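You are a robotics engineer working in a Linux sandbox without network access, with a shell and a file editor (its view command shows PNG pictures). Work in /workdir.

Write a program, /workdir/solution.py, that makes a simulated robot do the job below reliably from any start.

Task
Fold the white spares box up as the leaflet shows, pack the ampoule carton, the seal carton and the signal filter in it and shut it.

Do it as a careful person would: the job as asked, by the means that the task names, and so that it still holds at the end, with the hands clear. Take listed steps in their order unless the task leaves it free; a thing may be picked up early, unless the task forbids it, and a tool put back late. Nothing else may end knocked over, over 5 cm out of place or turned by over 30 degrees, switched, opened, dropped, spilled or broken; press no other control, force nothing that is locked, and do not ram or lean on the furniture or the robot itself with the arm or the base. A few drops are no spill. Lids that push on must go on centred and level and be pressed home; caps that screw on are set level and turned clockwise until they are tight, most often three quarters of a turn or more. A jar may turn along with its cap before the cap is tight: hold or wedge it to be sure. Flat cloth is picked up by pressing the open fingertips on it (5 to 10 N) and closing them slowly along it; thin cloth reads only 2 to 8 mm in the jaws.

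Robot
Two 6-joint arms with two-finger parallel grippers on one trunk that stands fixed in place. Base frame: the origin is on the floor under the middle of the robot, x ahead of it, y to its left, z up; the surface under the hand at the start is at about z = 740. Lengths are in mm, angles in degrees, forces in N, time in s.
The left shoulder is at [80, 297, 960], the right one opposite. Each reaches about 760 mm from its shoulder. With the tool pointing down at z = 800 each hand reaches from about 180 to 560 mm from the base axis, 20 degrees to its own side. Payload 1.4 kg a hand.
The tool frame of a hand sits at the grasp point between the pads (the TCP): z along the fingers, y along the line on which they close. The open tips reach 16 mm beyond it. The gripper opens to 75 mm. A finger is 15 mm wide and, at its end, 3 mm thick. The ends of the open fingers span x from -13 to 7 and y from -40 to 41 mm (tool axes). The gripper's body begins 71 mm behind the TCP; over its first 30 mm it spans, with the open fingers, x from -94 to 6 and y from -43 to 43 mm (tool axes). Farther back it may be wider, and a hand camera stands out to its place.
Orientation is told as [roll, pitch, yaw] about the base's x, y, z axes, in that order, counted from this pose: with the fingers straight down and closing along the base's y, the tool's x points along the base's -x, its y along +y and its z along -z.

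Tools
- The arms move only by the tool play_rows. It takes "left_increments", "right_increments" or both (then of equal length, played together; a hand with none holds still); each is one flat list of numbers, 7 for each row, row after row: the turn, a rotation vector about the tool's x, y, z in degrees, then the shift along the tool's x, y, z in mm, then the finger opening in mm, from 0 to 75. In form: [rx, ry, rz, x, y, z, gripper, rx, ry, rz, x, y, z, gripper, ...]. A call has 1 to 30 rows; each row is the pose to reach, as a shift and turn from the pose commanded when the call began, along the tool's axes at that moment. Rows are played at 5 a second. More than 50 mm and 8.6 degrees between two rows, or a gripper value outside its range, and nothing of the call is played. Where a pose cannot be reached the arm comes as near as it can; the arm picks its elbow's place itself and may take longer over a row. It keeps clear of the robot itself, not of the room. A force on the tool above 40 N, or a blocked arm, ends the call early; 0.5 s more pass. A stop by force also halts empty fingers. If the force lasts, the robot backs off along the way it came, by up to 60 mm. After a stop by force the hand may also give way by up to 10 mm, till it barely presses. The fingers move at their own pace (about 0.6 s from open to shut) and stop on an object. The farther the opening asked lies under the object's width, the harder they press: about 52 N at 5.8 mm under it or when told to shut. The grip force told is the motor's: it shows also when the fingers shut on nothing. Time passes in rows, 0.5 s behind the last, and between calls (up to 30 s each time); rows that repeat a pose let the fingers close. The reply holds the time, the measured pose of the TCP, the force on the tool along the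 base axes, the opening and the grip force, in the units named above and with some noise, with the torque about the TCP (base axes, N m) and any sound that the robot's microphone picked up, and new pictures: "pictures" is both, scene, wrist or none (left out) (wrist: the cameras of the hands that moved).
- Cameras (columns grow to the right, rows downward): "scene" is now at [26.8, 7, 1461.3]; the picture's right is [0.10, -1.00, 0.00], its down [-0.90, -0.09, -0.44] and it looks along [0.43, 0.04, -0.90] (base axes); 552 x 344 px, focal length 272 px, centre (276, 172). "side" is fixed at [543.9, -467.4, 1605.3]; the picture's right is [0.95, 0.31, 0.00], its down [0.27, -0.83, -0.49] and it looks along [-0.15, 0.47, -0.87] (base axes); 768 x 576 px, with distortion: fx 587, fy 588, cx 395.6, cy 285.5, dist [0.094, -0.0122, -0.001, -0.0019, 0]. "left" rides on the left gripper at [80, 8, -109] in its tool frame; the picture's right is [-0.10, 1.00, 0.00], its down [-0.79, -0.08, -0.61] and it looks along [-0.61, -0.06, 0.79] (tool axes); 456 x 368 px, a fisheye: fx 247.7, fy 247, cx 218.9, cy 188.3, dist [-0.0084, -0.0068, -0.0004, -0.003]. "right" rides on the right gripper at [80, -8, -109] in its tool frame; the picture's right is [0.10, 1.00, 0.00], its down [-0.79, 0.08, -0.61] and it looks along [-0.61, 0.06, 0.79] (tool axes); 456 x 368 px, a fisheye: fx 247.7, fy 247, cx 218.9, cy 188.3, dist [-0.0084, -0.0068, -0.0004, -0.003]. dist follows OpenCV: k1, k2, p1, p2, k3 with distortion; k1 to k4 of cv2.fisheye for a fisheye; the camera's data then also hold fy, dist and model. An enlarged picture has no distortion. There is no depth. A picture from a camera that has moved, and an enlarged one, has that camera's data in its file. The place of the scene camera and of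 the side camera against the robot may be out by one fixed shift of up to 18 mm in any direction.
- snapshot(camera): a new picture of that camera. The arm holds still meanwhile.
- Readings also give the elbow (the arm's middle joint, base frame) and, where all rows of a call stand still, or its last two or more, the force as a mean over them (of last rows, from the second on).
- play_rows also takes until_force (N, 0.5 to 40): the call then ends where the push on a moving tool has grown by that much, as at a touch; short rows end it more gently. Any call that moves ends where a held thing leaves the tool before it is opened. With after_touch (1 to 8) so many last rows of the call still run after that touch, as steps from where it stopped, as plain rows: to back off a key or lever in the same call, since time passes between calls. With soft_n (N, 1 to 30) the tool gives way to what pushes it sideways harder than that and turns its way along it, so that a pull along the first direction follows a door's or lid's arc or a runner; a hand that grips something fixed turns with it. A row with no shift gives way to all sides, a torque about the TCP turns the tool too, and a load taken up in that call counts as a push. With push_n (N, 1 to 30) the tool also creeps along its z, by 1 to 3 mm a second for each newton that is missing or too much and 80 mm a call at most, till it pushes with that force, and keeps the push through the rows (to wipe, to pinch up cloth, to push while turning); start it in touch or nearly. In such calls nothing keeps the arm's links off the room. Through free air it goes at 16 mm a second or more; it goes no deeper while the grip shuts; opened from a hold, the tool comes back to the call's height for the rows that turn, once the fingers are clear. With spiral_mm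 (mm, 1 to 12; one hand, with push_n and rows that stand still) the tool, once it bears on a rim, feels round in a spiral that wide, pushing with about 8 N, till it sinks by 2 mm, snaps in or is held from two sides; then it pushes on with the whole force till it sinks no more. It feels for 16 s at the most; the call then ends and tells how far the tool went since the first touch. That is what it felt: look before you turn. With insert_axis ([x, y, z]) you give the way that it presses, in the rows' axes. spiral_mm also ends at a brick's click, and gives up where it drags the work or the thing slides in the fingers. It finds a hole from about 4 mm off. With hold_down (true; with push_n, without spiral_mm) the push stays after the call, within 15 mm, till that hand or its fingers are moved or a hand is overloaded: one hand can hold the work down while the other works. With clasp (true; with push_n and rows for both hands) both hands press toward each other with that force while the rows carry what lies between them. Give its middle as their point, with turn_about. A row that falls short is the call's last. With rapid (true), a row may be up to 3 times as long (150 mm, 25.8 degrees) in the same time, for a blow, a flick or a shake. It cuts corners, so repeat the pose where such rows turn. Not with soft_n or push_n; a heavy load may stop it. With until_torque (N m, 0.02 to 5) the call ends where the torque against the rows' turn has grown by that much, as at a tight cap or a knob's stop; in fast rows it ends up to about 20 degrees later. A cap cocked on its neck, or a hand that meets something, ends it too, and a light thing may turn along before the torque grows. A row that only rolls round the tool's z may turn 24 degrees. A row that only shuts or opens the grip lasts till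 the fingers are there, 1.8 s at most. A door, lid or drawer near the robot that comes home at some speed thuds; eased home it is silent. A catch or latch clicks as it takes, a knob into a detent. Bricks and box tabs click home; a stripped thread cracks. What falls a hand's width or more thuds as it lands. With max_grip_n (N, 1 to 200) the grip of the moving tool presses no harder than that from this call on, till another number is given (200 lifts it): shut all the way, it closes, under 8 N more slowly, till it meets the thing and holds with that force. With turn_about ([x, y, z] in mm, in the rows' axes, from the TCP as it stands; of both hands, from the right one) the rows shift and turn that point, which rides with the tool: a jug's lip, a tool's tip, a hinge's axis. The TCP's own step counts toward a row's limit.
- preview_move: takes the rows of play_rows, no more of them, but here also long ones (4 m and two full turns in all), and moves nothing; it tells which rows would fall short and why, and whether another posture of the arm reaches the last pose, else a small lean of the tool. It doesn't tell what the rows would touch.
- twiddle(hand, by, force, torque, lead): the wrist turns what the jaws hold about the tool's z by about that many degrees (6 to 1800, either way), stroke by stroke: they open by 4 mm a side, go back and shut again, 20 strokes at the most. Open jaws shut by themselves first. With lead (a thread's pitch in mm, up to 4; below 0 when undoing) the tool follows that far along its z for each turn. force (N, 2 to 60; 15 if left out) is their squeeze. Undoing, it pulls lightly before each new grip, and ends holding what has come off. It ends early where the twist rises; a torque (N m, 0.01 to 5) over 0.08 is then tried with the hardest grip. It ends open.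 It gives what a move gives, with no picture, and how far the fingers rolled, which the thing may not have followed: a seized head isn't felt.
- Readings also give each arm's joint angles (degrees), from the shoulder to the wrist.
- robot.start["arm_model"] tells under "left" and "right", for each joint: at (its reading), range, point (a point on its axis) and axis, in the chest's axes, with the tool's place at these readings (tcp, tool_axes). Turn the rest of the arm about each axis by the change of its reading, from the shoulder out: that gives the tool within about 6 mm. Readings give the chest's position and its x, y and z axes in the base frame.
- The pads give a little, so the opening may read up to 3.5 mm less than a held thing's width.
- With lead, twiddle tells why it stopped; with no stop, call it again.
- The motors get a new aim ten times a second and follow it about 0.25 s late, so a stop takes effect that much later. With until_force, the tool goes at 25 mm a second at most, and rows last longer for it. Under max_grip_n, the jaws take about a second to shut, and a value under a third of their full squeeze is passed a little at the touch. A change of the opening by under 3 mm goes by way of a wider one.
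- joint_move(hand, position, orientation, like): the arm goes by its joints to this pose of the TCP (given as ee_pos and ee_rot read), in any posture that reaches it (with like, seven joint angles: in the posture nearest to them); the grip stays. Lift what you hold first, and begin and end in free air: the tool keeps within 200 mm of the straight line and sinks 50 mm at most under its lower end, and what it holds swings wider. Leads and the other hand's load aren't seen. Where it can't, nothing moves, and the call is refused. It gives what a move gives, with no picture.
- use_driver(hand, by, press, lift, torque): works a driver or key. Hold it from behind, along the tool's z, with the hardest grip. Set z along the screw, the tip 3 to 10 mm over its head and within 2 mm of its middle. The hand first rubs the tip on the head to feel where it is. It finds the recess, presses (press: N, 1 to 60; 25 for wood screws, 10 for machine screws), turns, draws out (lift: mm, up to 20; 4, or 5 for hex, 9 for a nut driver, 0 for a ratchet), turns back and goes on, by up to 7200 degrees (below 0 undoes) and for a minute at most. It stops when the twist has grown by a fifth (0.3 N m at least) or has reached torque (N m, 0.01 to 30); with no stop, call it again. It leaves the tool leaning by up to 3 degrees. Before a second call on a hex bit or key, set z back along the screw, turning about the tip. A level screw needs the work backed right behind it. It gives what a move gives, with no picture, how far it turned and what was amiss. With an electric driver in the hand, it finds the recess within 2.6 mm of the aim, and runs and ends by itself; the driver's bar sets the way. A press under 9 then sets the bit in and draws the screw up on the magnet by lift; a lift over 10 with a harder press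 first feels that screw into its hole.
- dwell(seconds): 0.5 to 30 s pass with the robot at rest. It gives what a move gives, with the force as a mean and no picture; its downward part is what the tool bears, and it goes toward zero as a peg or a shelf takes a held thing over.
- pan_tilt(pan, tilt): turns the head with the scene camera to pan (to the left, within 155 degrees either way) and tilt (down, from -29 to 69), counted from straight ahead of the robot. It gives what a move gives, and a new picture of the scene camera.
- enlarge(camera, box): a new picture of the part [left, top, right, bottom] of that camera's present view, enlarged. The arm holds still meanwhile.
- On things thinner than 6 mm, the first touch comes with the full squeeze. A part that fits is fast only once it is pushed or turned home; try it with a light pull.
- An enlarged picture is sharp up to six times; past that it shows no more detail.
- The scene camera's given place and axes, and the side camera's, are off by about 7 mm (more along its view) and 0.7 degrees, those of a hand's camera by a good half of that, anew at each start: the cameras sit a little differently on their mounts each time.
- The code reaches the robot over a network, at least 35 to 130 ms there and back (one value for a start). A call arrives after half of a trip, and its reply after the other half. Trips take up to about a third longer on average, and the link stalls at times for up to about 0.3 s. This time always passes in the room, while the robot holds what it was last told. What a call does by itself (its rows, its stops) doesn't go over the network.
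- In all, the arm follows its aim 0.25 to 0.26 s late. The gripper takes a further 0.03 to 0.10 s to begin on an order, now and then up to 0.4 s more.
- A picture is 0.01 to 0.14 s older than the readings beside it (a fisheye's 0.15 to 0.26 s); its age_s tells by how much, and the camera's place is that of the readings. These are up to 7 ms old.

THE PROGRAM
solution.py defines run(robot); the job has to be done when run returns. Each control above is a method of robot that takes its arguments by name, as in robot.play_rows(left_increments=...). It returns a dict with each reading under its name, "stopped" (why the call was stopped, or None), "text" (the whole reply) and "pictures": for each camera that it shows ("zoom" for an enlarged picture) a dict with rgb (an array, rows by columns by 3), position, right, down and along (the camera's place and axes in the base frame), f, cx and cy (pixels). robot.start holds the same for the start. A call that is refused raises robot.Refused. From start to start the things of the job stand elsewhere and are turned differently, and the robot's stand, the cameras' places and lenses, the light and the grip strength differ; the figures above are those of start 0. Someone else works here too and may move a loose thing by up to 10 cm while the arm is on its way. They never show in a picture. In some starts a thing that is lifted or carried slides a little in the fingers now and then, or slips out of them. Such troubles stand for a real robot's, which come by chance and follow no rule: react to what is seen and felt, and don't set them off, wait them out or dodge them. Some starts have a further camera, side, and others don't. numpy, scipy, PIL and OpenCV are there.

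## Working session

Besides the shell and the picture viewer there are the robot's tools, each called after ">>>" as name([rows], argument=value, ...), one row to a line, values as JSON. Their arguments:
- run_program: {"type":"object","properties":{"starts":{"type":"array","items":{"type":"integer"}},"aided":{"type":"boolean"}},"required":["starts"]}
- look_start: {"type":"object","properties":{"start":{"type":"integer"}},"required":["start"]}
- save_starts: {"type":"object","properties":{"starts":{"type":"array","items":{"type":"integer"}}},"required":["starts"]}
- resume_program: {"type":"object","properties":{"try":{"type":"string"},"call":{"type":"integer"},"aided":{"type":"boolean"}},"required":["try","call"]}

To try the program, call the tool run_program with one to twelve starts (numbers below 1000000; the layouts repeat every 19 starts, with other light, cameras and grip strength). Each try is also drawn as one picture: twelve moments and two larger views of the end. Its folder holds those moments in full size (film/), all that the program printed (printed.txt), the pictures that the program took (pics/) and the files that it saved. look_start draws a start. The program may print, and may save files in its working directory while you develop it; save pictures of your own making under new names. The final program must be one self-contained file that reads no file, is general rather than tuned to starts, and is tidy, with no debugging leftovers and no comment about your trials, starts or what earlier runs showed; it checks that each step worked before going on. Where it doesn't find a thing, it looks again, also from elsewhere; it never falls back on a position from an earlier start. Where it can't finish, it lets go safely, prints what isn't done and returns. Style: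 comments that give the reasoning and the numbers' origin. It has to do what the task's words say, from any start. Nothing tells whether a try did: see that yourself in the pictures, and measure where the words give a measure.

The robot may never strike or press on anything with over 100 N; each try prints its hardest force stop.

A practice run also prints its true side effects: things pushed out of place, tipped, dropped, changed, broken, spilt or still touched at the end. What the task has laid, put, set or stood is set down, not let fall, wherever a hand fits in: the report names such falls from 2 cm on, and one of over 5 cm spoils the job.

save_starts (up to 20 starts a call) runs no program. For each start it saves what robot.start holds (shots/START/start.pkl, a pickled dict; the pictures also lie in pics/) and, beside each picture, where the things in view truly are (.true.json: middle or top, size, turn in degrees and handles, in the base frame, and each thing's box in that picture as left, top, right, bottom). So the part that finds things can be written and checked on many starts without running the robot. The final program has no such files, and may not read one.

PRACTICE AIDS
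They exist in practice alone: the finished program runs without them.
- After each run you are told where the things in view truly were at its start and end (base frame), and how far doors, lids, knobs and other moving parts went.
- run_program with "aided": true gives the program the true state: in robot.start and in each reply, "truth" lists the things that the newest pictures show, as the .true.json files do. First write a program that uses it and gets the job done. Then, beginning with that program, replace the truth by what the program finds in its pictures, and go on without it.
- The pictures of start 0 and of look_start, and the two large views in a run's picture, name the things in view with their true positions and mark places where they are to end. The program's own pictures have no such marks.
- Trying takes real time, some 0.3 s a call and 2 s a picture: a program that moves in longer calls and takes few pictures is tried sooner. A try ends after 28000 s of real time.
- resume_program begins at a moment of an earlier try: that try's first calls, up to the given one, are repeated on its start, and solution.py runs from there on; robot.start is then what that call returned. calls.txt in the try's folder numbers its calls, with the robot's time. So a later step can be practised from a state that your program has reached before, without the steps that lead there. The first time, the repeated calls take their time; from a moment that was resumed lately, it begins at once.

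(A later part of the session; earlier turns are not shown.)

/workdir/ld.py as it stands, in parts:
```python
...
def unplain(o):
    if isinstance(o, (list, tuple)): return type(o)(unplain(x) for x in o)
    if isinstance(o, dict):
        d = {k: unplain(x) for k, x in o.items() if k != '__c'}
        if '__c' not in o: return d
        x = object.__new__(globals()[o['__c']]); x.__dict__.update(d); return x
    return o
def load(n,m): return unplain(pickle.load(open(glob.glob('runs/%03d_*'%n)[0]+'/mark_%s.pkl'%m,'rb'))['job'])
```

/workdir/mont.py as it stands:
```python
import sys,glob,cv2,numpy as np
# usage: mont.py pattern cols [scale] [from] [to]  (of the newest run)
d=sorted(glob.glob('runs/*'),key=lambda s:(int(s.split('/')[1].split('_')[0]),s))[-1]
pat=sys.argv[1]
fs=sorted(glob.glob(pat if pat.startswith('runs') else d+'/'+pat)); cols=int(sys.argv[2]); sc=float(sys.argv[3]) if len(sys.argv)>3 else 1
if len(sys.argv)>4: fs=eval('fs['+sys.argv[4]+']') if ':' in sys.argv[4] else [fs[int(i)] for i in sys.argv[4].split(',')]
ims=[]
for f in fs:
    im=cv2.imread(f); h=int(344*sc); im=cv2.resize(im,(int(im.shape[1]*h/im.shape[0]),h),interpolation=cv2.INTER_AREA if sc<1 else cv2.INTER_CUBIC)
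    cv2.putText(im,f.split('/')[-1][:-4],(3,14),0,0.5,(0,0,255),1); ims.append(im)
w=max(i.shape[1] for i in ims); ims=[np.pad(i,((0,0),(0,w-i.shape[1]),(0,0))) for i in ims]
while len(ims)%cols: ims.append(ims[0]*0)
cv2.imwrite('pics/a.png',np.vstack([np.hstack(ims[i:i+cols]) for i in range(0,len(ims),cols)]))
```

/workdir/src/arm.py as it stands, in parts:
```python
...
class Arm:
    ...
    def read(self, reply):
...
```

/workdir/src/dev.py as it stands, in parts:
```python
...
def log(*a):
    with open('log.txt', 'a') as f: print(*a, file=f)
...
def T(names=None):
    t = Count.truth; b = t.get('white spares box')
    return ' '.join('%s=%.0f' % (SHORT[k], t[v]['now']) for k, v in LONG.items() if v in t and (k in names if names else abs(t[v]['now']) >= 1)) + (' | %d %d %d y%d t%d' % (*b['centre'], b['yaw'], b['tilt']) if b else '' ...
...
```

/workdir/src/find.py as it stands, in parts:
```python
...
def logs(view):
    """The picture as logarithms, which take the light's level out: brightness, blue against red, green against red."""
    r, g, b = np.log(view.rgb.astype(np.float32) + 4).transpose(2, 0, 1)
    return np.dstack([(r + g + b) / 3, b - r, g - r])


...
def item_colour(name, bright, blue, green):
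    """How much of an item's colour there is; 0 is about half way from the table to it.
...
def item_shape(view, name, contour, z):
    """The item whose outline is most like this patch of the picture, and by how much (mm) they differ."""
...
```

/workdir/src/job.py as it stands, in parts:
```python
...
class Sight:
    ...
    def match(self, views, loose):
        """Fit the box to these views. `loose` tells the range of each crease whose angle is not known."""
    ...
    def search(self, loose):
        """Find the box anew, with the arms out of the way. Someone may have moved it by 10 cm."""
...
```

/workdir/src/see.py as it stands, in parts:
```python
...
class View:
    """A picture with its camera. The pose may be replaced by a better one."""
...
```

```bash
cd /workdir; ./sm 56; grep -n "side+ roll\|side- roll\|^crease" runs/056_start3/log.txt | sed -n 1,16p | cut -c1-150; sed -n '/MARK raise_sides/,$p' runs/056_start3/log.txt | grep -A32 "^crease side+" | sed -n 1,24p | cut -c1-170
```

```text
2: prepare@0#0 [right hand stopped on way] [right hand stopped on way] [right hand stopped on way] [right hand stopped on way] [right hand stopped on way] [right hand stopped on way] raise_sid@237#211 t t t t t t t t t t turn_ears@777#624 roll_fron@926#701 crease_li@989#747 raise_bac@1290#953 pack@1356#987 [seal carton not where] [seal carton not where put] [signal filter missed] [signal filter missed] shut@1491#1098 [box not where thought to be] [box not where thought to be] [box not where thought to be] END t1651 s-=89 fe-=90 fe+=90 fw=90 top=79 iw=100 w-=90 | 340 -116 741 y18 t0
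3: prepare@0#0 [seal carton not where] [seal carton not where put] raise_sid@172#131 END t711  | 280 45 741 y0 t0
13: prepare@0#0 [seal carton not where put] raise_sid@187#128 t t turn_ears@545#369 roll_fron@775#490 [tabs did not click home] [tabs did not click home] [tabs did not click home] [tabs did not click home] END t1169 fe-=90 fe+=83 fw=52 top=35 iw=75 | 354 -85 742 y0 t0
16: prepare@0#0 raise_sid@139#103 t t turn_ears@731#510 [right hand stopped on way] roll_fron@976#643 crease_li@1036#689 t raise_bac@1511#1003 pack@1556#1023 [seal carton not where] [seal carton not where put] shut@1660#1096 END t1912 fe-=90 fw=90 top=81 iw=98 | 386 -70 741 y-3 t0
19: prepare@0#0 raise_sid@161#114 t t t t turn_ears@505#362 [left hand stopped on way] roll_fron@660#444 crease_li@737#501 [box not where thought to be] [box not where thought to be] raise_bac@1106#737 pack@1173#771 [seal carton not where put] shut@1273#840 [box not where thought to be] END t1371 fe-=90 fe+=-68 fw=90 top=78 iw=101 | 341 63 741 y-179 t0
28: prepare@0#0 raise_sid@138#103 t t [box not where thought to be] turn_ears@872#599 END t1221 fe-=90 fw=-2 | 343 -31 742 y5 t0
26:crease side+ left -55 -1 room 10
76:crease side+ left -55 -1 room 8
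121:crease side+ left -55 -1 room 8
crease side+ left -55 -1 room 10
  look5 184/197 316/387 169/171 [285.6  54.5  -0.3] y-1.2    TRUE  | 276 56 741 y0 t0
side+ land 18.0 t184 [18.6  2.2 -2.3] N 25 Fe 4 g 75.0 0.1 lag 64 s+=0 | 276 56
side+  shut 65.6 t185 [17.4  1.1 -2.3] N 23 Fe -5 g 66.4 1.3 lag 70 s+=0 | 278 56
side+  shut 62.4 t187 [17.4  1.3 -2.3] N 24 Fe -5 g 63.0 0.1 lag 70 s+=0 | 278 56
side+  shut 59.2 t188 [17.1  1.2 -2.3] N 23 Fe -5 g 61.8 8.7 lag 71 s+=0 | 278 56
side+  roll 56.5 t193 [17.2  1.  28.8] N 22 Fe -5 g 55.5 0.1 lag 112 s+=1 | 278 56
  look6 142/152 283/349 140/141 [287.5  55.8  -0.1] y-1.0    TRUE  | 277 56 741 y0 t0
side+ land 18.0 t200 [18.3  2.1 -2.2] N 25 Fe 4 g 74.8 0.1 lag 63 s+=1 | 277 56
side+  shut 65.4 t201 [16.4  1.3 -2.2] N 26 Fe -4 g 66.2 6.2 lag 71 s+=1 | 280 56
side+  roll 61.0 t206 [15.1  1.6 29.2] N 22 Fe -6 g 60.4 0.1 lag 114 s+=1 | 281 56
  look7 147/156 289/352 142/144 [288.9  55.4  -0.1] y-1.0    TRUE  | 279 56 741 y0 t0
side+ land 18.0 t213 [18.4  2.3 -2. ] N 27 Fe 3 g 74.3 0.0 lag 64 s+=1 | 279 56
side+  shut 65.4 t214 [18.8  1.1 -2.2] N 24 Fe -2 g 67.1 5.7 lag 71 s+=1 | 281 56
side+  roll 62.0 t219 [18.3  1.5 28.6] N 22 Fe -6 g 60.7 0.0 lag 111 s+=1 | 281 56
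  look8 98/127 254/322 106/135 [293.5  56.2   0.1] y-1.1 s+=36?   TRUE  | 280 56 741 y0 t0
side+ land 34.3 t226 [34.5  1.7  1.3] N 23 Fe -0 g 74.7 0.0 lag 46 s+=1 | 280 56
side+  fold 165 gap 8.2 t232 [35.3  0.8 32.1] N 17 Fe -3 g 6.8 0.1 lag 85 s+=0 | 281 56
  look9 78/89 257/329 105/182 [297.4  56.1   0.4] y-1.2 s+=49   TRUE  | 280 56 741 y0 t0
side+ land 41.5 t238 [41.7  1.4  0.6] N 20 Fe -1 g 75.0 0.1 lag 44 s+=0 | 280 56
side+  fold 165 gap 11.4 t244 [43.2  0.8 32.3] N 16 Fe -4 g 10.2 0.0 lag 85 s+=0 | 281 56
  look10 57/87 221/296 109/181 [301.4  55.6   0.4] y-0.9 s+=60?   TRUE  | 280 56 741 y0 t0
side+ land 48.6 t251 [50.6  1.2  0.7] N 22 Fe 3 g 74.8 0.0 lag 43 s+=0 | 280 56
side+  fold 165 gap 14.2 t256 [50.4  0.6 32.3] N 17 Fe -3 g 12.9 0.1 lag 85 s+=0 | 281 55
```

```bash
cd /workdir; python3 mont.py 'runs/056_start3/fit00[578].jpg' 1 0.62; python3 - <<'E'
import re,glob
# statistics of all prises from <13 deg
for d in sorted(glob.glob('runs/05[3-6]_start*')):
    try: L=open(d+'/log.txt').read().split('\n')
    except: continue
    opt=None; out={}
    for i,l in enumerate(L):
        if l.startswith('crease '): opt=' '.join(l.split()[1:5])
        if re.match(r'\S+  roll',l):
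            a=re.search(r'(s[+-]|w[+-]|fl)=(-?\d+)',l); 
            b=re.search(r'(s[+-]|w[+-]|fl)=(-?\d+)',L[i-1]) or re.search(r'(s[+-]|w[+-]|fl)=(-?\d+)',L[i-2])
            g=re.search(r' g (\S+) (\S+)',l)
            if a and b: out.setdefault(opt,[]).append('%s>%s%s'%(b[2],a[2],'' if float(g[2])>3 else '*'))
    print(d[5:], '; '.join(k+': '+' '.join(v[:9]) for k,v in out.items()))
E
```

```text
053_start16 side- right 0 -1: 0>8* 9>14* 14>44; side+ right 55 1: 1>12* 13>16*
053_start19 side+ left 0 1: 0>14* 14>46; wing- right 0 1: 1>43; wing+ right -15 -1: 2>8* 9>15*; flap right 0 1: 0>15*
053_start28 side- right -35 -1: 0>0* 0>0* 0>0* 0>1* 1>1* 1>0* 0>1* 1>1* 1>1*; side- right -55 -1: 16>17*; side+ right 55 1: 0>7* 8>48
053_start3 
054_start19 
055_start28 
056_start13 side- left 55 1: 0>0* 0>8* 8>13* 13>43; side+ right 55 1: 1>8* 8>17*
056_start16 side- right 0 -1: 0>9* 9>14*; side+ right 55 1: 1>1* 1>5* 5>18*; wing+ left 15 -1: 1>17* 17>17* 17>19* 20>22*; wing- left -15 1: 1>1* 1>1* 1>1* 1>7* 8>13* 13>14* 15>16* 16>19*; flap left 0 -1: 1>5* 6>7* 7>11* 11>20*
056_start19 side+ left 0 1: 0>0* 0>7* 7>18*; wing- right 0 1: 1>1* 2>47; wing- right -15 1: 39>73*; wing+ right -15 -1: 2>4* 4>9* 10>17*; flap right 0 1: 0>46*
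056_start2 side+ right 0 1: 0>0* 0>8* 9>51 22>60; side- right -55 1: 0>0* 0>7* 7>49*; wing+ left 15 -1: 1>14*; wing- left -15 1: 1>12* 13>56; flap left 0 -1: 0>0* 0>2* 1>1* 2>9* 9>22*
056_start28 side- right -35 -1: 0>0* 0>0* 0>0* 0>0* 0>1* 1>4* 4>6* 6>4* 4>4*; side+ right 55 1: 0>0* 0>5* 5>12* 12>13* 14>43*
056_start3 side+ left -55 -1: 0>1* 1>1* 1>1*
```

View /workdir/pics/a.png

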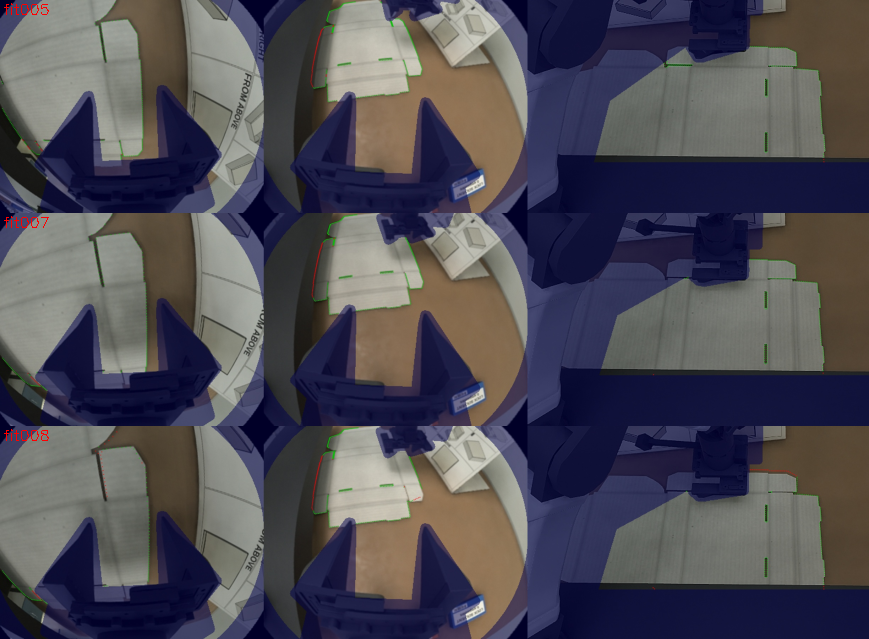

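```bash
cd /workdir; sed -n '/MARK raise_sides/,$p' runs/056_start28/log.txt | grep -A44 "^crease side-" | sed -n 1,44p | grep -v look | cut -c1-100; grep "^cal" runs/056_start28/log.txt | cut -c1-120
```

```text
crease side- right -35 -1 room 30
side- land 18.0 t151 [17.8  3.8 -2.6] N 25 Fe -3 g 74.4 0.1 lag 50 s-=0 | 421 -63
side-  shut 64.9 t152 [17.8  3.6 -3.1] N 25 Fe -6 g 67.0 12.3 lag 42 s-=0 | 421 -63
side-  roll 61.9 t158 [16.8  3.4 28.6] N 21 Fe -6 g 61.7 0.0 lag 71 s-=0 | 421 -63
side- land 18.0 t165 [17.2  3.1 -2.6] N 24 Fe -2 g 74.7 0.0 lag 49 s-=0 | 421 -63
side-  shut 64.3 t166 [17.6  3.6 -3.5] N 24 Fe -6 g 67.5 16.3 lag 42 s-=0 | 420 -62
side-  roll 62.7 t172 [16.8  3.2 28.7] N 20 Fe -5 g 62.3 0.1 lag 71 s-=0 | 420 -62
side- land 18.0 t179 [17.3  3.6 -2.5] N 26 Fe -2 g 74.5 0.0 lag 50 s-=0 | 420 -62
side-  shut 64.4 t180 [17.9  3.5 -3.3] N 25 Fe -5 g 66.5 7.5 lag 42 s-=0 | 420 -62
side-  roll 61.6 t186 [16.9  3.2 28.5] N 21 Fe -6 g 63.7 0.1 lag 72 s-=0 | 420 -62
side- land 18.0 t193 [16.7  3.7 -2.9] N 24 Fe -1 g 74.8 0.0 lag 48 s-=0 | 420 -62
side-  shut 63.8 t194 [17.4  3.6 -4. ] N 23 Fe -6 g 65.9 14.6 lag 43 s-=0 | 419 -62
side-  roll 61.2 t200 [16.6  3.3 28.6] N 20 Fe -5 g 59.7 0.0 lag 70 s-=0 | 419 -62
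side- land 18.0 t207 [17.4  3.8 -2.5] N 23 Fe -2 g 75.0 0.0 lag 48 s-=0 | 419 -62
side-  shut 64.5 t208 [17.7  3.7 -3.7] N 23 Fe -5 g 65.4 3.0 lag 42 s-=0 | 419 -62
side-  shut 61.3 t209 [18.4  3.8 -3.8] N 24 Fe -7 g 65.2 14.8 lag 42 s-=0 | 418 -62
side-  roll 60.3 t214 [17.5  3.1 28.5] N 18 Fe -5 g 59.7 0.1 lag 71 s-=1 | 418 -61
side- land 18.0 t222 [17.7  3.7 -2.7] N 26 Fe -2 g 74.7 0.1 lag 48 s-=1 | 418 -62
side-  shut 64.8 t223 [17.3  3.3 -3.8] N 23 Fe -6 g 64.8 0.0 lag 41 s-=1 | 418 -62
side-  shut 61.6 t224 [18.1  3.5 -4. ] N 24 Fe -7 g 63.8 11.3 lag 41 s-=1 | 418 -62
side-  roll 58.7 t230 [16.2  3.4 28.9] N 21 Fe -7 g 58.6 0.1 lag 71 s-=4 | 418 -61
side- land 18.0 t237 [17.3  3.8 -3. ] N 23 Fe -2 g 74.8 0.1 lag 48 s-=4 | 418 -62
side-  shut 64.3 t239 [19.   3.4 -4. ] N 23 Fe -5 g 67.6 0.1 lag 42 s-=4 | 418 -62
side-  shut 61.1 t240 [18.7  3.7 -4.2] N 23 Fe -7 g 64.9 15.5 lag 42 s-=4 | 418 -61
side-  roll 59.5 t245 [18.2  3.2 28.5] N 22 Fe -5 g 61.6 0.2 lag 71 s-=6 | 418 -61
side- land 22.6 t252 [20.8  3.5 -2.7] N 24 Fe -3 g 74.4 0.0 lag 48 s-=6 | 418 -61
side-  shut 67.7 t253 [20.6  3.1 -3.6] N 24 Fe -5 g 68.0 0.0 lag 42 s-=6 | 418 -61
side-  shut 64.5 t254 [20.1  2.8 -3.6] N 23 Fe -8 g 67.0 12.5 lag 41 s-=6 | 418 -61
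side-  roll 60.5 t260 [20.   2.8 28.9] N 19 Fe -5 g 59.1 0.0 lag 71 s-=4 | 417 -61
side- land 18.0 t268 [18.2  3.4 -3.4] N 24 Fe -3 g 74.9 0.1 lag 48 s-=4 | 417 -61
side-  shut 65.2 t269 [18.6  3.4 -4.5] N 24 Fe -7 g 64.8 0.1 lag 42 s-=4 | 417 -61
side-  shut 62.0 t270 [18.5  3.4 -4.4] N 23 Fe -8 g 64.4 14.4 lag 41 s-=4 | 417 -61
side-  roll 58.8 t275 [19.3  2.5 28. ] N 19 Fe -2 g 57.5 0.1 lag 70 s-=4 | 417 -61
side- land 18.1 t282 [18.6  3.6 -3. ] N 23 Fe -1 g 75.1 0.1 lag 48 s-=4 | 417 -61
cal left 12 [1.4 0.7 0.9 1.4 1.  1.2 0.8 0.6 1.2 0.8 0.6 1.5] t62  | 421 -63 741 y-18 t0
cal right 11 [1.  0.9 2.1 1.4 1.5 2.5 0.8 0.7 1.  0.9 0.9] t119  | 421 -63 741 y-18 t0
```

```bash
cd /workdir; python3 - <<'E'
import re,glob
for d in sorted(glob.glob('runs/056_start*')):
    L=open(d+'/log.txt').read().split('\n'); out=[]
    for i,l in enumerate(L):
        m=re.match(r'(\S+)  fold (\d+).* g (\S+) (\S+) lag \d+ (\S+)=(-?\d+)',l)
        if m and d[-2:]!='t3':
            nx=next((x for x in L[i+1:i+6] if 'look' in x),'')
            r=re.findall(re.escape(m[5])+r'=(-?\d+)',nx); ears=re.findall(r'[fb]e'+re.escape(m[5][-1])+r'=(-?\d+)',nx.split('TRUE')[-1]) if m[5][0]=='s' else []
            out.append('%s:%s/%s>%s%s'%(m[5],m[2],m[6],r[-1] if r else '?','e'+ears[0] if ears else ''))
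    print(d[14:],*out)
E
ls runs/056_start3/pics | sed -n 40,46p; ls runs/*/views.pkl; df -h /workdir | tail -1; nproc
```

```text
13 s-:165/137>73 s-:165/144>81 s-:175/146>84e-6 s-:175/148>86e-9 s-:175/149>88e-11 s-:175/149>95e-12 s+:165/143>80 s+:175/145>84e-3 s+:175/142>94e-4
16 s-:165/137>73e-1 s-:165/142>80e1 s-:175/133>82e-1 s-:175/132>82e-1 s-:175/104>83 s-:175/135>83e-1 s-:175/135>84e-1 s-:175/132>84e-1 s-:175/129>84e-1 s-:175/137>84 s-:165/140>84 s-:175/97>84 s-:175/135>84e-1 s-:175/136>84e-1 s-:175/134>84e-1 s-:175/138>94 s+:165/144>80 s+:175/140>82e-3 s+:175/138>83e-3 s+:175/137>84e-3 s+:175/134>92e-4 w+:168/169>90 w-:168/161>86 w-:168/166>92 fl:112/105>53 fl:121/119>63
19 s+:165/138>74 s+:165/144>81 s+:175/147>85e-6 s+:175/149>87e-10 s+:175/150>88e-13 s+:175/150>89e-14 s+:175/151>89e-16 s-:165/137>73e-1 s-:165/144>81 s-:175/146>84e-4 w-:168/145>78 w-:168/170>92 w+:168/167>89 fl:112/105>53 fl:112/107>56
2 s+:165/139>74 s+:165/144>81 s+:175/143>83e-2 s+:175/146>86e-7 s+:175/149>87e-9 s-:165/136>73e-1 s-:165/143>81 s-:175/147>96e-3 w+:168/168>89 w+:168/169>94 w-:168/169>90 fl:112/107>54
28 s-:165/137>73e-1 s-:175/145>82e-4 s-:175/147>92e-7 s+:165/58>23 s+:165/16>16 s+:165/14>14 s+:165/14>14 s+:165/13>13 s+:165/13>13 s+:165/12>12 s+:165/140>75 s+:165/143>81e1 s+:175/141>82 s+:175/142>93e-1
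3
056_zoom.png
060_right.json
060_right.png
063_right.json
063_right.png
067_right.json
067_right.png
runs/031_start16/views.pkl
runs/032_start16/views.pkl
runs/033_start16/views.pkl
runs/035_start16/views.pkl
runs/036_start16/views.pkl
runs/037_start16/views.pkl
runs/038_start16/views.pkl
runs/039_start16/views.pkl
runs/040_start16/views.pkl
runs/041_start16/views.pkl
runs/047_start16/views.pkl
runs/048_start16/views.pkl
runs/049_start16/views.pkl
/dev/vda        252G  3.2G   78G   4% /
2
```

```bash
cd /workdir; sed -n '1,/MARK raise_sides/p' runs/056_start2/log.txt | grep -v "^  look\|resync" | cut -c1-150 | sed -n 5,14p; ls runs/056_start2/pics | grep -v json | sed -n 26,42p | tr '\n' ' '; echo; sed -n '1,/MARK raise_sides/p' runs/056_start3/log.txt | grep -v "^  look\|resync" | cut -c1-150 | sed -n 8,26p;  ls runs/056_start3/pics | grep -v json | sed -n 29,50p | tr '\n' ' '; cat mont.py
```

```text
  item ampoule carton [ 278.2 -285.1] 161.0 t126 ('TRUE', [266.0, -285.0, 750.0], -22.0, 0)
  item seal carton [ 497.9 -265.6] 59.0 t126 ('TRUE', [488.0, -267.0, 750.0], 60.0, 0)
  item signal filter [ 186.  -327.3] 83.0 t126 ('TRUE', [237.0, 529.0, 750.0], -36.0, 0)
draw_near signal filter right -20 room 6
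    > play_rows stopped in row 10 (right hand): the arm was blocked (arm near the robot's body); the commanded pose is now the measured one
TROUBLE the right hand was stopped on its way  | 283 9 741 y-16 t0
  item signal filter [ 186.4 -327.5] 82.0 t136 ('TRUE', [237.0, 529.0, 750.0], -36.0, 0)
draw_near signal filter right -20 room 6
    > play_rows right hand out of reach, approached as far as the arm can: row 9 (row 9: the arm would meet the robot's body; short by 13.0 mm and 2.0
TROUBLE the right hand was stopped on its way  | 283 9 741 y-16 t0
078_right.png 082_right.png 085_right.png 089_right.png 092_right.png 096_right.png 099_right.png 1000_zoom.png 1007_left.png 1008_right.png 1009_zoom.png 1013_left.png 1014_right.png 1015_zoom.png 1020_left.png 1021_right.png 1022_zoom.png 
TROUBLE the seal carton is not where it was  | 276 56 741 y0 t0
  item seal carton [ 273.2 -192.6] 42.0 t132 ('TRUE', [265.0, -193.0, 750.0], -138.0, 0)
  item seal carton [ 272.4 -190.8] 39.0 t137 ('TRUE', [265.0, -193.0, 750.0], -138.0, 0)
grip seal carton r t141 [  -8.8 -246.2    3.5] F [ 0.5 -1.1  1.2] g 40.7 26.4  | 276 56 741 y0 t0
down seal carton r t146 [  75.4 -427.1    5. ] F [-0.   0.7  5.3] g 40.7 26.1  | 276 56 741 y0 t0
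TROUBLE the seal carton is not where it was put  | 276 56 741 y0 t0
  item seal carton [ 354.1 -370.2] 93.0 t156 ('TRUE', [350.0, -370.0, 750.0], 92.0, 0)
  item ampoule carton [ 288.5 -291.3] 162.0 t161 ('TRUE', [282.0, -290.0, 750.0], 163.0, 0)
grip ampoule carton r t165 [   8.7 -346.1    2.4] F [ 0.9 -0.6  0.6] g 46.4 26.1  | 276 56 741 y0 t0
down ampoule carton r t169 [ 177.9 -426.8    3.6] F [-1.8  0.5 -0.2] g 46.4 26.4  | 276 56 741 y0 t0
  item ampoule carton [ 460.4 -375.9] 179.0 t172 ('TRUE', [454.0, -370.0, 750.0], -179.0, 0)
MARK raise_sides 131 172.1
089_right.png 092_right.png 096_right.png 099_right.png 102_scene.png 103_zoom.png 104_scene.png 105_zoom.png 106_scene.png 107_zoom.png 108_scene.png 109_zoom.png 112_right.png 117_scene.png 118_zoom.png 119_scene.png 120_zoom.png 123_right.png 133_right.png 137_scene.png 138_zoom.png 139_scene.png import sys,glob,cv2,numpy as np
# usage: mont.py pattern cols [scale] [from] [to]  (of the newest run)
d=sorted(glob.glob('runs/*'),key=lambda s:(int(s.split('/')[1].split('_')[0]),s))[-1]
pat=sys.argv[1]
fs=sorted(glob.glob(pat if pat.startswith('runs') else d+'/'+pat)); cols=int(sys.argv[2]); sc=float(sys.argv[3]) if len(sys.argv)>3 else 1
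if len(sys.argv)>4: fs=eval('fs['+sys.argv[4]+']') if ':' in sys.argv[4] else [fs[int(i)] for i in sys.argv[4].split(',')]
ims=[]
for f in fs:
    im=cv2.imread(f); h=int(344*sc); im=cv2.resize(im,(int(im.shape[1]*h/im.shape[0]),h),interpolation=cv2.INTER_AREA if sc<1 else cv2.INTER_CUBIC)
    cv2.putText(im,f.split('/')[-1][:-4],(3,14),0,0.5,(0,0,255),1); ims.append(im)
w=max(i.shape[1] for i in ims); ims=[np.pad(i,((0,0),(0,w-i.shape[1]),(0,0))) for i in ims]
while len(ims)%cols: ims.append(ims[0]*0)
cv2.imwrite('pics/a.png',np.vstack([np.hstack(ims[i:i+cols]) for i in range(0,len(ims),cols)]))
```

```bash
cd /workdir; ls runs/056_start2/pics | grep png | sort -n | sed -n 27,33p | tr '\n' ' '; python3 - <<'E'
import cv2,numpy as np,glob,os
f2=sorted(glob.glob('runs/056_start2/pics/*.png'),key=lambda f:int(os.path.basename(f).split('_')[0]))
z=[f for f in f2 if 100<int(os.path.basename(f).split('_')[0])<115]
fs=['runs/056_start3/pics/112_right.png','runs/056_start3/pics/133_right.png',[f for f in z if 'scene' in f][-1]]
ims=[cv2.imread(f) for f in fs]; ims=[cv2.resize(i,(i.shape[1]*340//i.shape[0],340)) for i in ims]
cv2.imwrite('pics/a.png',np.hstack(ims))
E
cat lib.py | head -30; cat ld.py
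```

```text
082_right.png 085_right.png 089_right.png 092_right.png 096_right.png 099_right.png 102_scene.png import cv2,pickle,sys,glob,time
import os; os.chdir('/workdir')
for f in ['kin','box','see','arm','find']+os.environ.get('SRC','').split(): exec(compile(open(f'src/{f}.py').read(),f,'exec'))
np.set_printoptions(precision=2,suppress=True,linewidth=200)
def draw(view,box,S=2):
    im=view.rgb[...,::-1].copy(); im[view.hidden>0]=im[view.hidden>0]//2+np.uint8([40,0,0])
    im=cv2.resize(im,None,fx=S,fy=S,interpolation=cv2.INTER_CUBIC)
    _,_,px,n,_=visible_edges(view,box)
    if len(px):
        ok=steps(view,px,n,1)[1].max(1)>STEP
        for p,o in zip(px,ok): cv2.circle(im,tuple(np.round(((p+.5)*S-.5)*16).astype(int).tolist()),16,(0,200,0) if o else (0,0,255),-1,cv2.LINE_AA,4)
    return im
def sheet(ims,cols,name='pics/a.png'):
    h=max(i.shape[0] for i in ims); w=max(i.shape[1] for i in ims)
    ims=[np.pad(i,((0,h-i.shape[0]),(0,w-i.shape[1]),(0,0))) for i in ims]
    while len(ims)%cols: ims.append(ims[0]*0)
    cv2.imwrite(name,np.vstack([np.hstack(ims[i:i+cols]) for i in range(0,len(ims),cols)]))
import os; os.environ['SRC']='job move fold steps'
exec(open('/workdir/lib.py').read())
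def unplain(o):
    if isinstance(o, (list, tuple)): return type(o)(unplain(x) for x in o)
    if isinstance(o, dict):
        d = {k: unplain(x) for k, x in o.items() if k != '__c'}
        if '__c' not in o: return d
        x = object.__new__(globals()[o['__c']]); x.__dict__.update(d); return x
    return o
def load(n,m): return unplain(pickle.load(open(glob.glob('runs/%03d_*'%n)[0]+'/mark_%s.pkl'%m,'rb'))['job'])
```

View /workdir/pics/a.png

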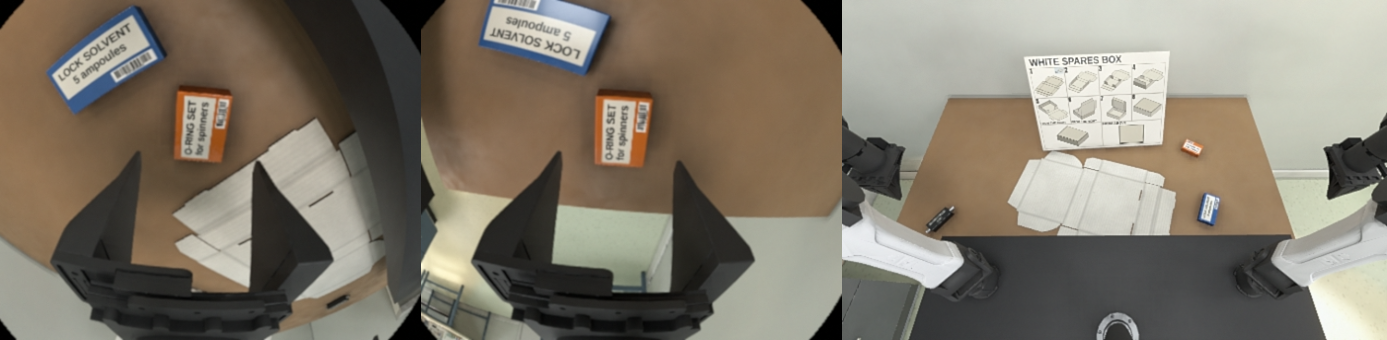

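```bash
cd /workdir; cat > t.py <<'E'
exec(open('ld.py').read())
import json
job=unplain(pickle.load(open('runs/056_start3/mark_raise_sides.pkl','rb'))['job'])
for f in ['runs/056_start3/pics/112_right','runs/056_start3/pics/133_right']:
    j=json.load(open(f+'.json')); j['rgb']=cv2.imread(f+'.png')[...,::-1]; v=View(j)
    L=cv2.GaussianBlur(logs(v),(0,0),.8); col=item_colour('seal carton',*L.transpose(2,0,1))
    print(v.p)
    for least in (-.12,0,.12,.25,.4):
        mask=cv2.morphologyEx((col>least).astype(np.uint8),cv2.MORPH_CLOSE,np.ones((3,3),np.uint8))
        cs=cv2.findContours(mask,cv2.RETR_LIST,cv2.CHAIN_APPROX_NONE)[0]
        r=[(len(c),item_shape(v,'seal carton',c[:,0],750)) for c in cs if len(c)>40]
        print(least,[(n,round(m,1),i and i.p[:2].round().tolist()) for n,(m,i) in r])
    x0=215; print(L[135,186:252:3].T.round(1))
E
python3 t.py; ls runs/056_start2/pics | grep png | sort -n | sed -n 33,42p | tr '\n' ' '
```

```text
[ 208.  -249.4  924.1]
-0.12 [(466, inf, None), (62, inf, None)]
0 [(422, inf, None)]
0.12 [(138, inf, None), (264, inf, None)]
0.25 [(85, inf, None), (242, inf, None)]
0.4 [(63, inf, None), (222, inf, None)]
[[ 4.2  4.2  4.4  4.4  5.1  5.1  5.   4.8  5.   5.2  4.9  4.8  5.   5.2  5.2  4.8  4.8  4.5  4.8  5.   4.3  4.2]
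 [-0.6 -1.  -1.5 -1.6 -0.4 -0.1 -0.1 -0.1 -0.1 -0.1 -0.1 -0.1 -0.1 -0.1 -0.2 -0.6 -0.3 -0.1 -0.1 -0.4 -1.  -0.6]
 [-0.2 -0.4 -0.6 -0.6 -0.2 -0.  -0.  -0.  -0.  -0.  -0.  -0.  -0.  -0.  -0.1 -0.3 -0.1 -0.  -0.  -0.2 -0.5 -0.3]]
[ 338.1 -296.3  925.2]
-0.12 [(516, inf, None)]
0 [(431, inf, None)]
0.12 [(419, inf, None)]
0.25 [(93, inf, None), (254, inf, None)]
0.4 [(79, inf, None), (219, inf, None)]
[[ 4.4  4.6  4.5  4.7  5.3  5.3  5.3  5.3  5.3  5.3  5.   4.9  5.1  5.3  5.3  4.9  5.   4.8  5.   5.1  4.5  4.1]
 [-0.5 -1.  -1.5 -1.  -0.2 -0.1 -0.1 -0.1 -0.1 -0.1 -0.1 -0.1 -0.1 -0.1 -0.2 -0.6 -0.2 -0.1 -0.1 -0.3 -1.1 -0.7]
 [-0.3 -0.5 -0.6 -0.5 -0.1 -0.  -0.  -0.  -0.  -0.  -0.  -0.  -0.  -0.  -0.1 -0.3 -0.1 -0.  -0.  -0.2 -0.5 -0.3]]
102_scene.png 103_zoom.png 104_scene.png 105_zoom.png 106_scene.png 107_zoom.png 108_scene.png 109_zoom.png 110_zoom.png 118_scene.png 
```

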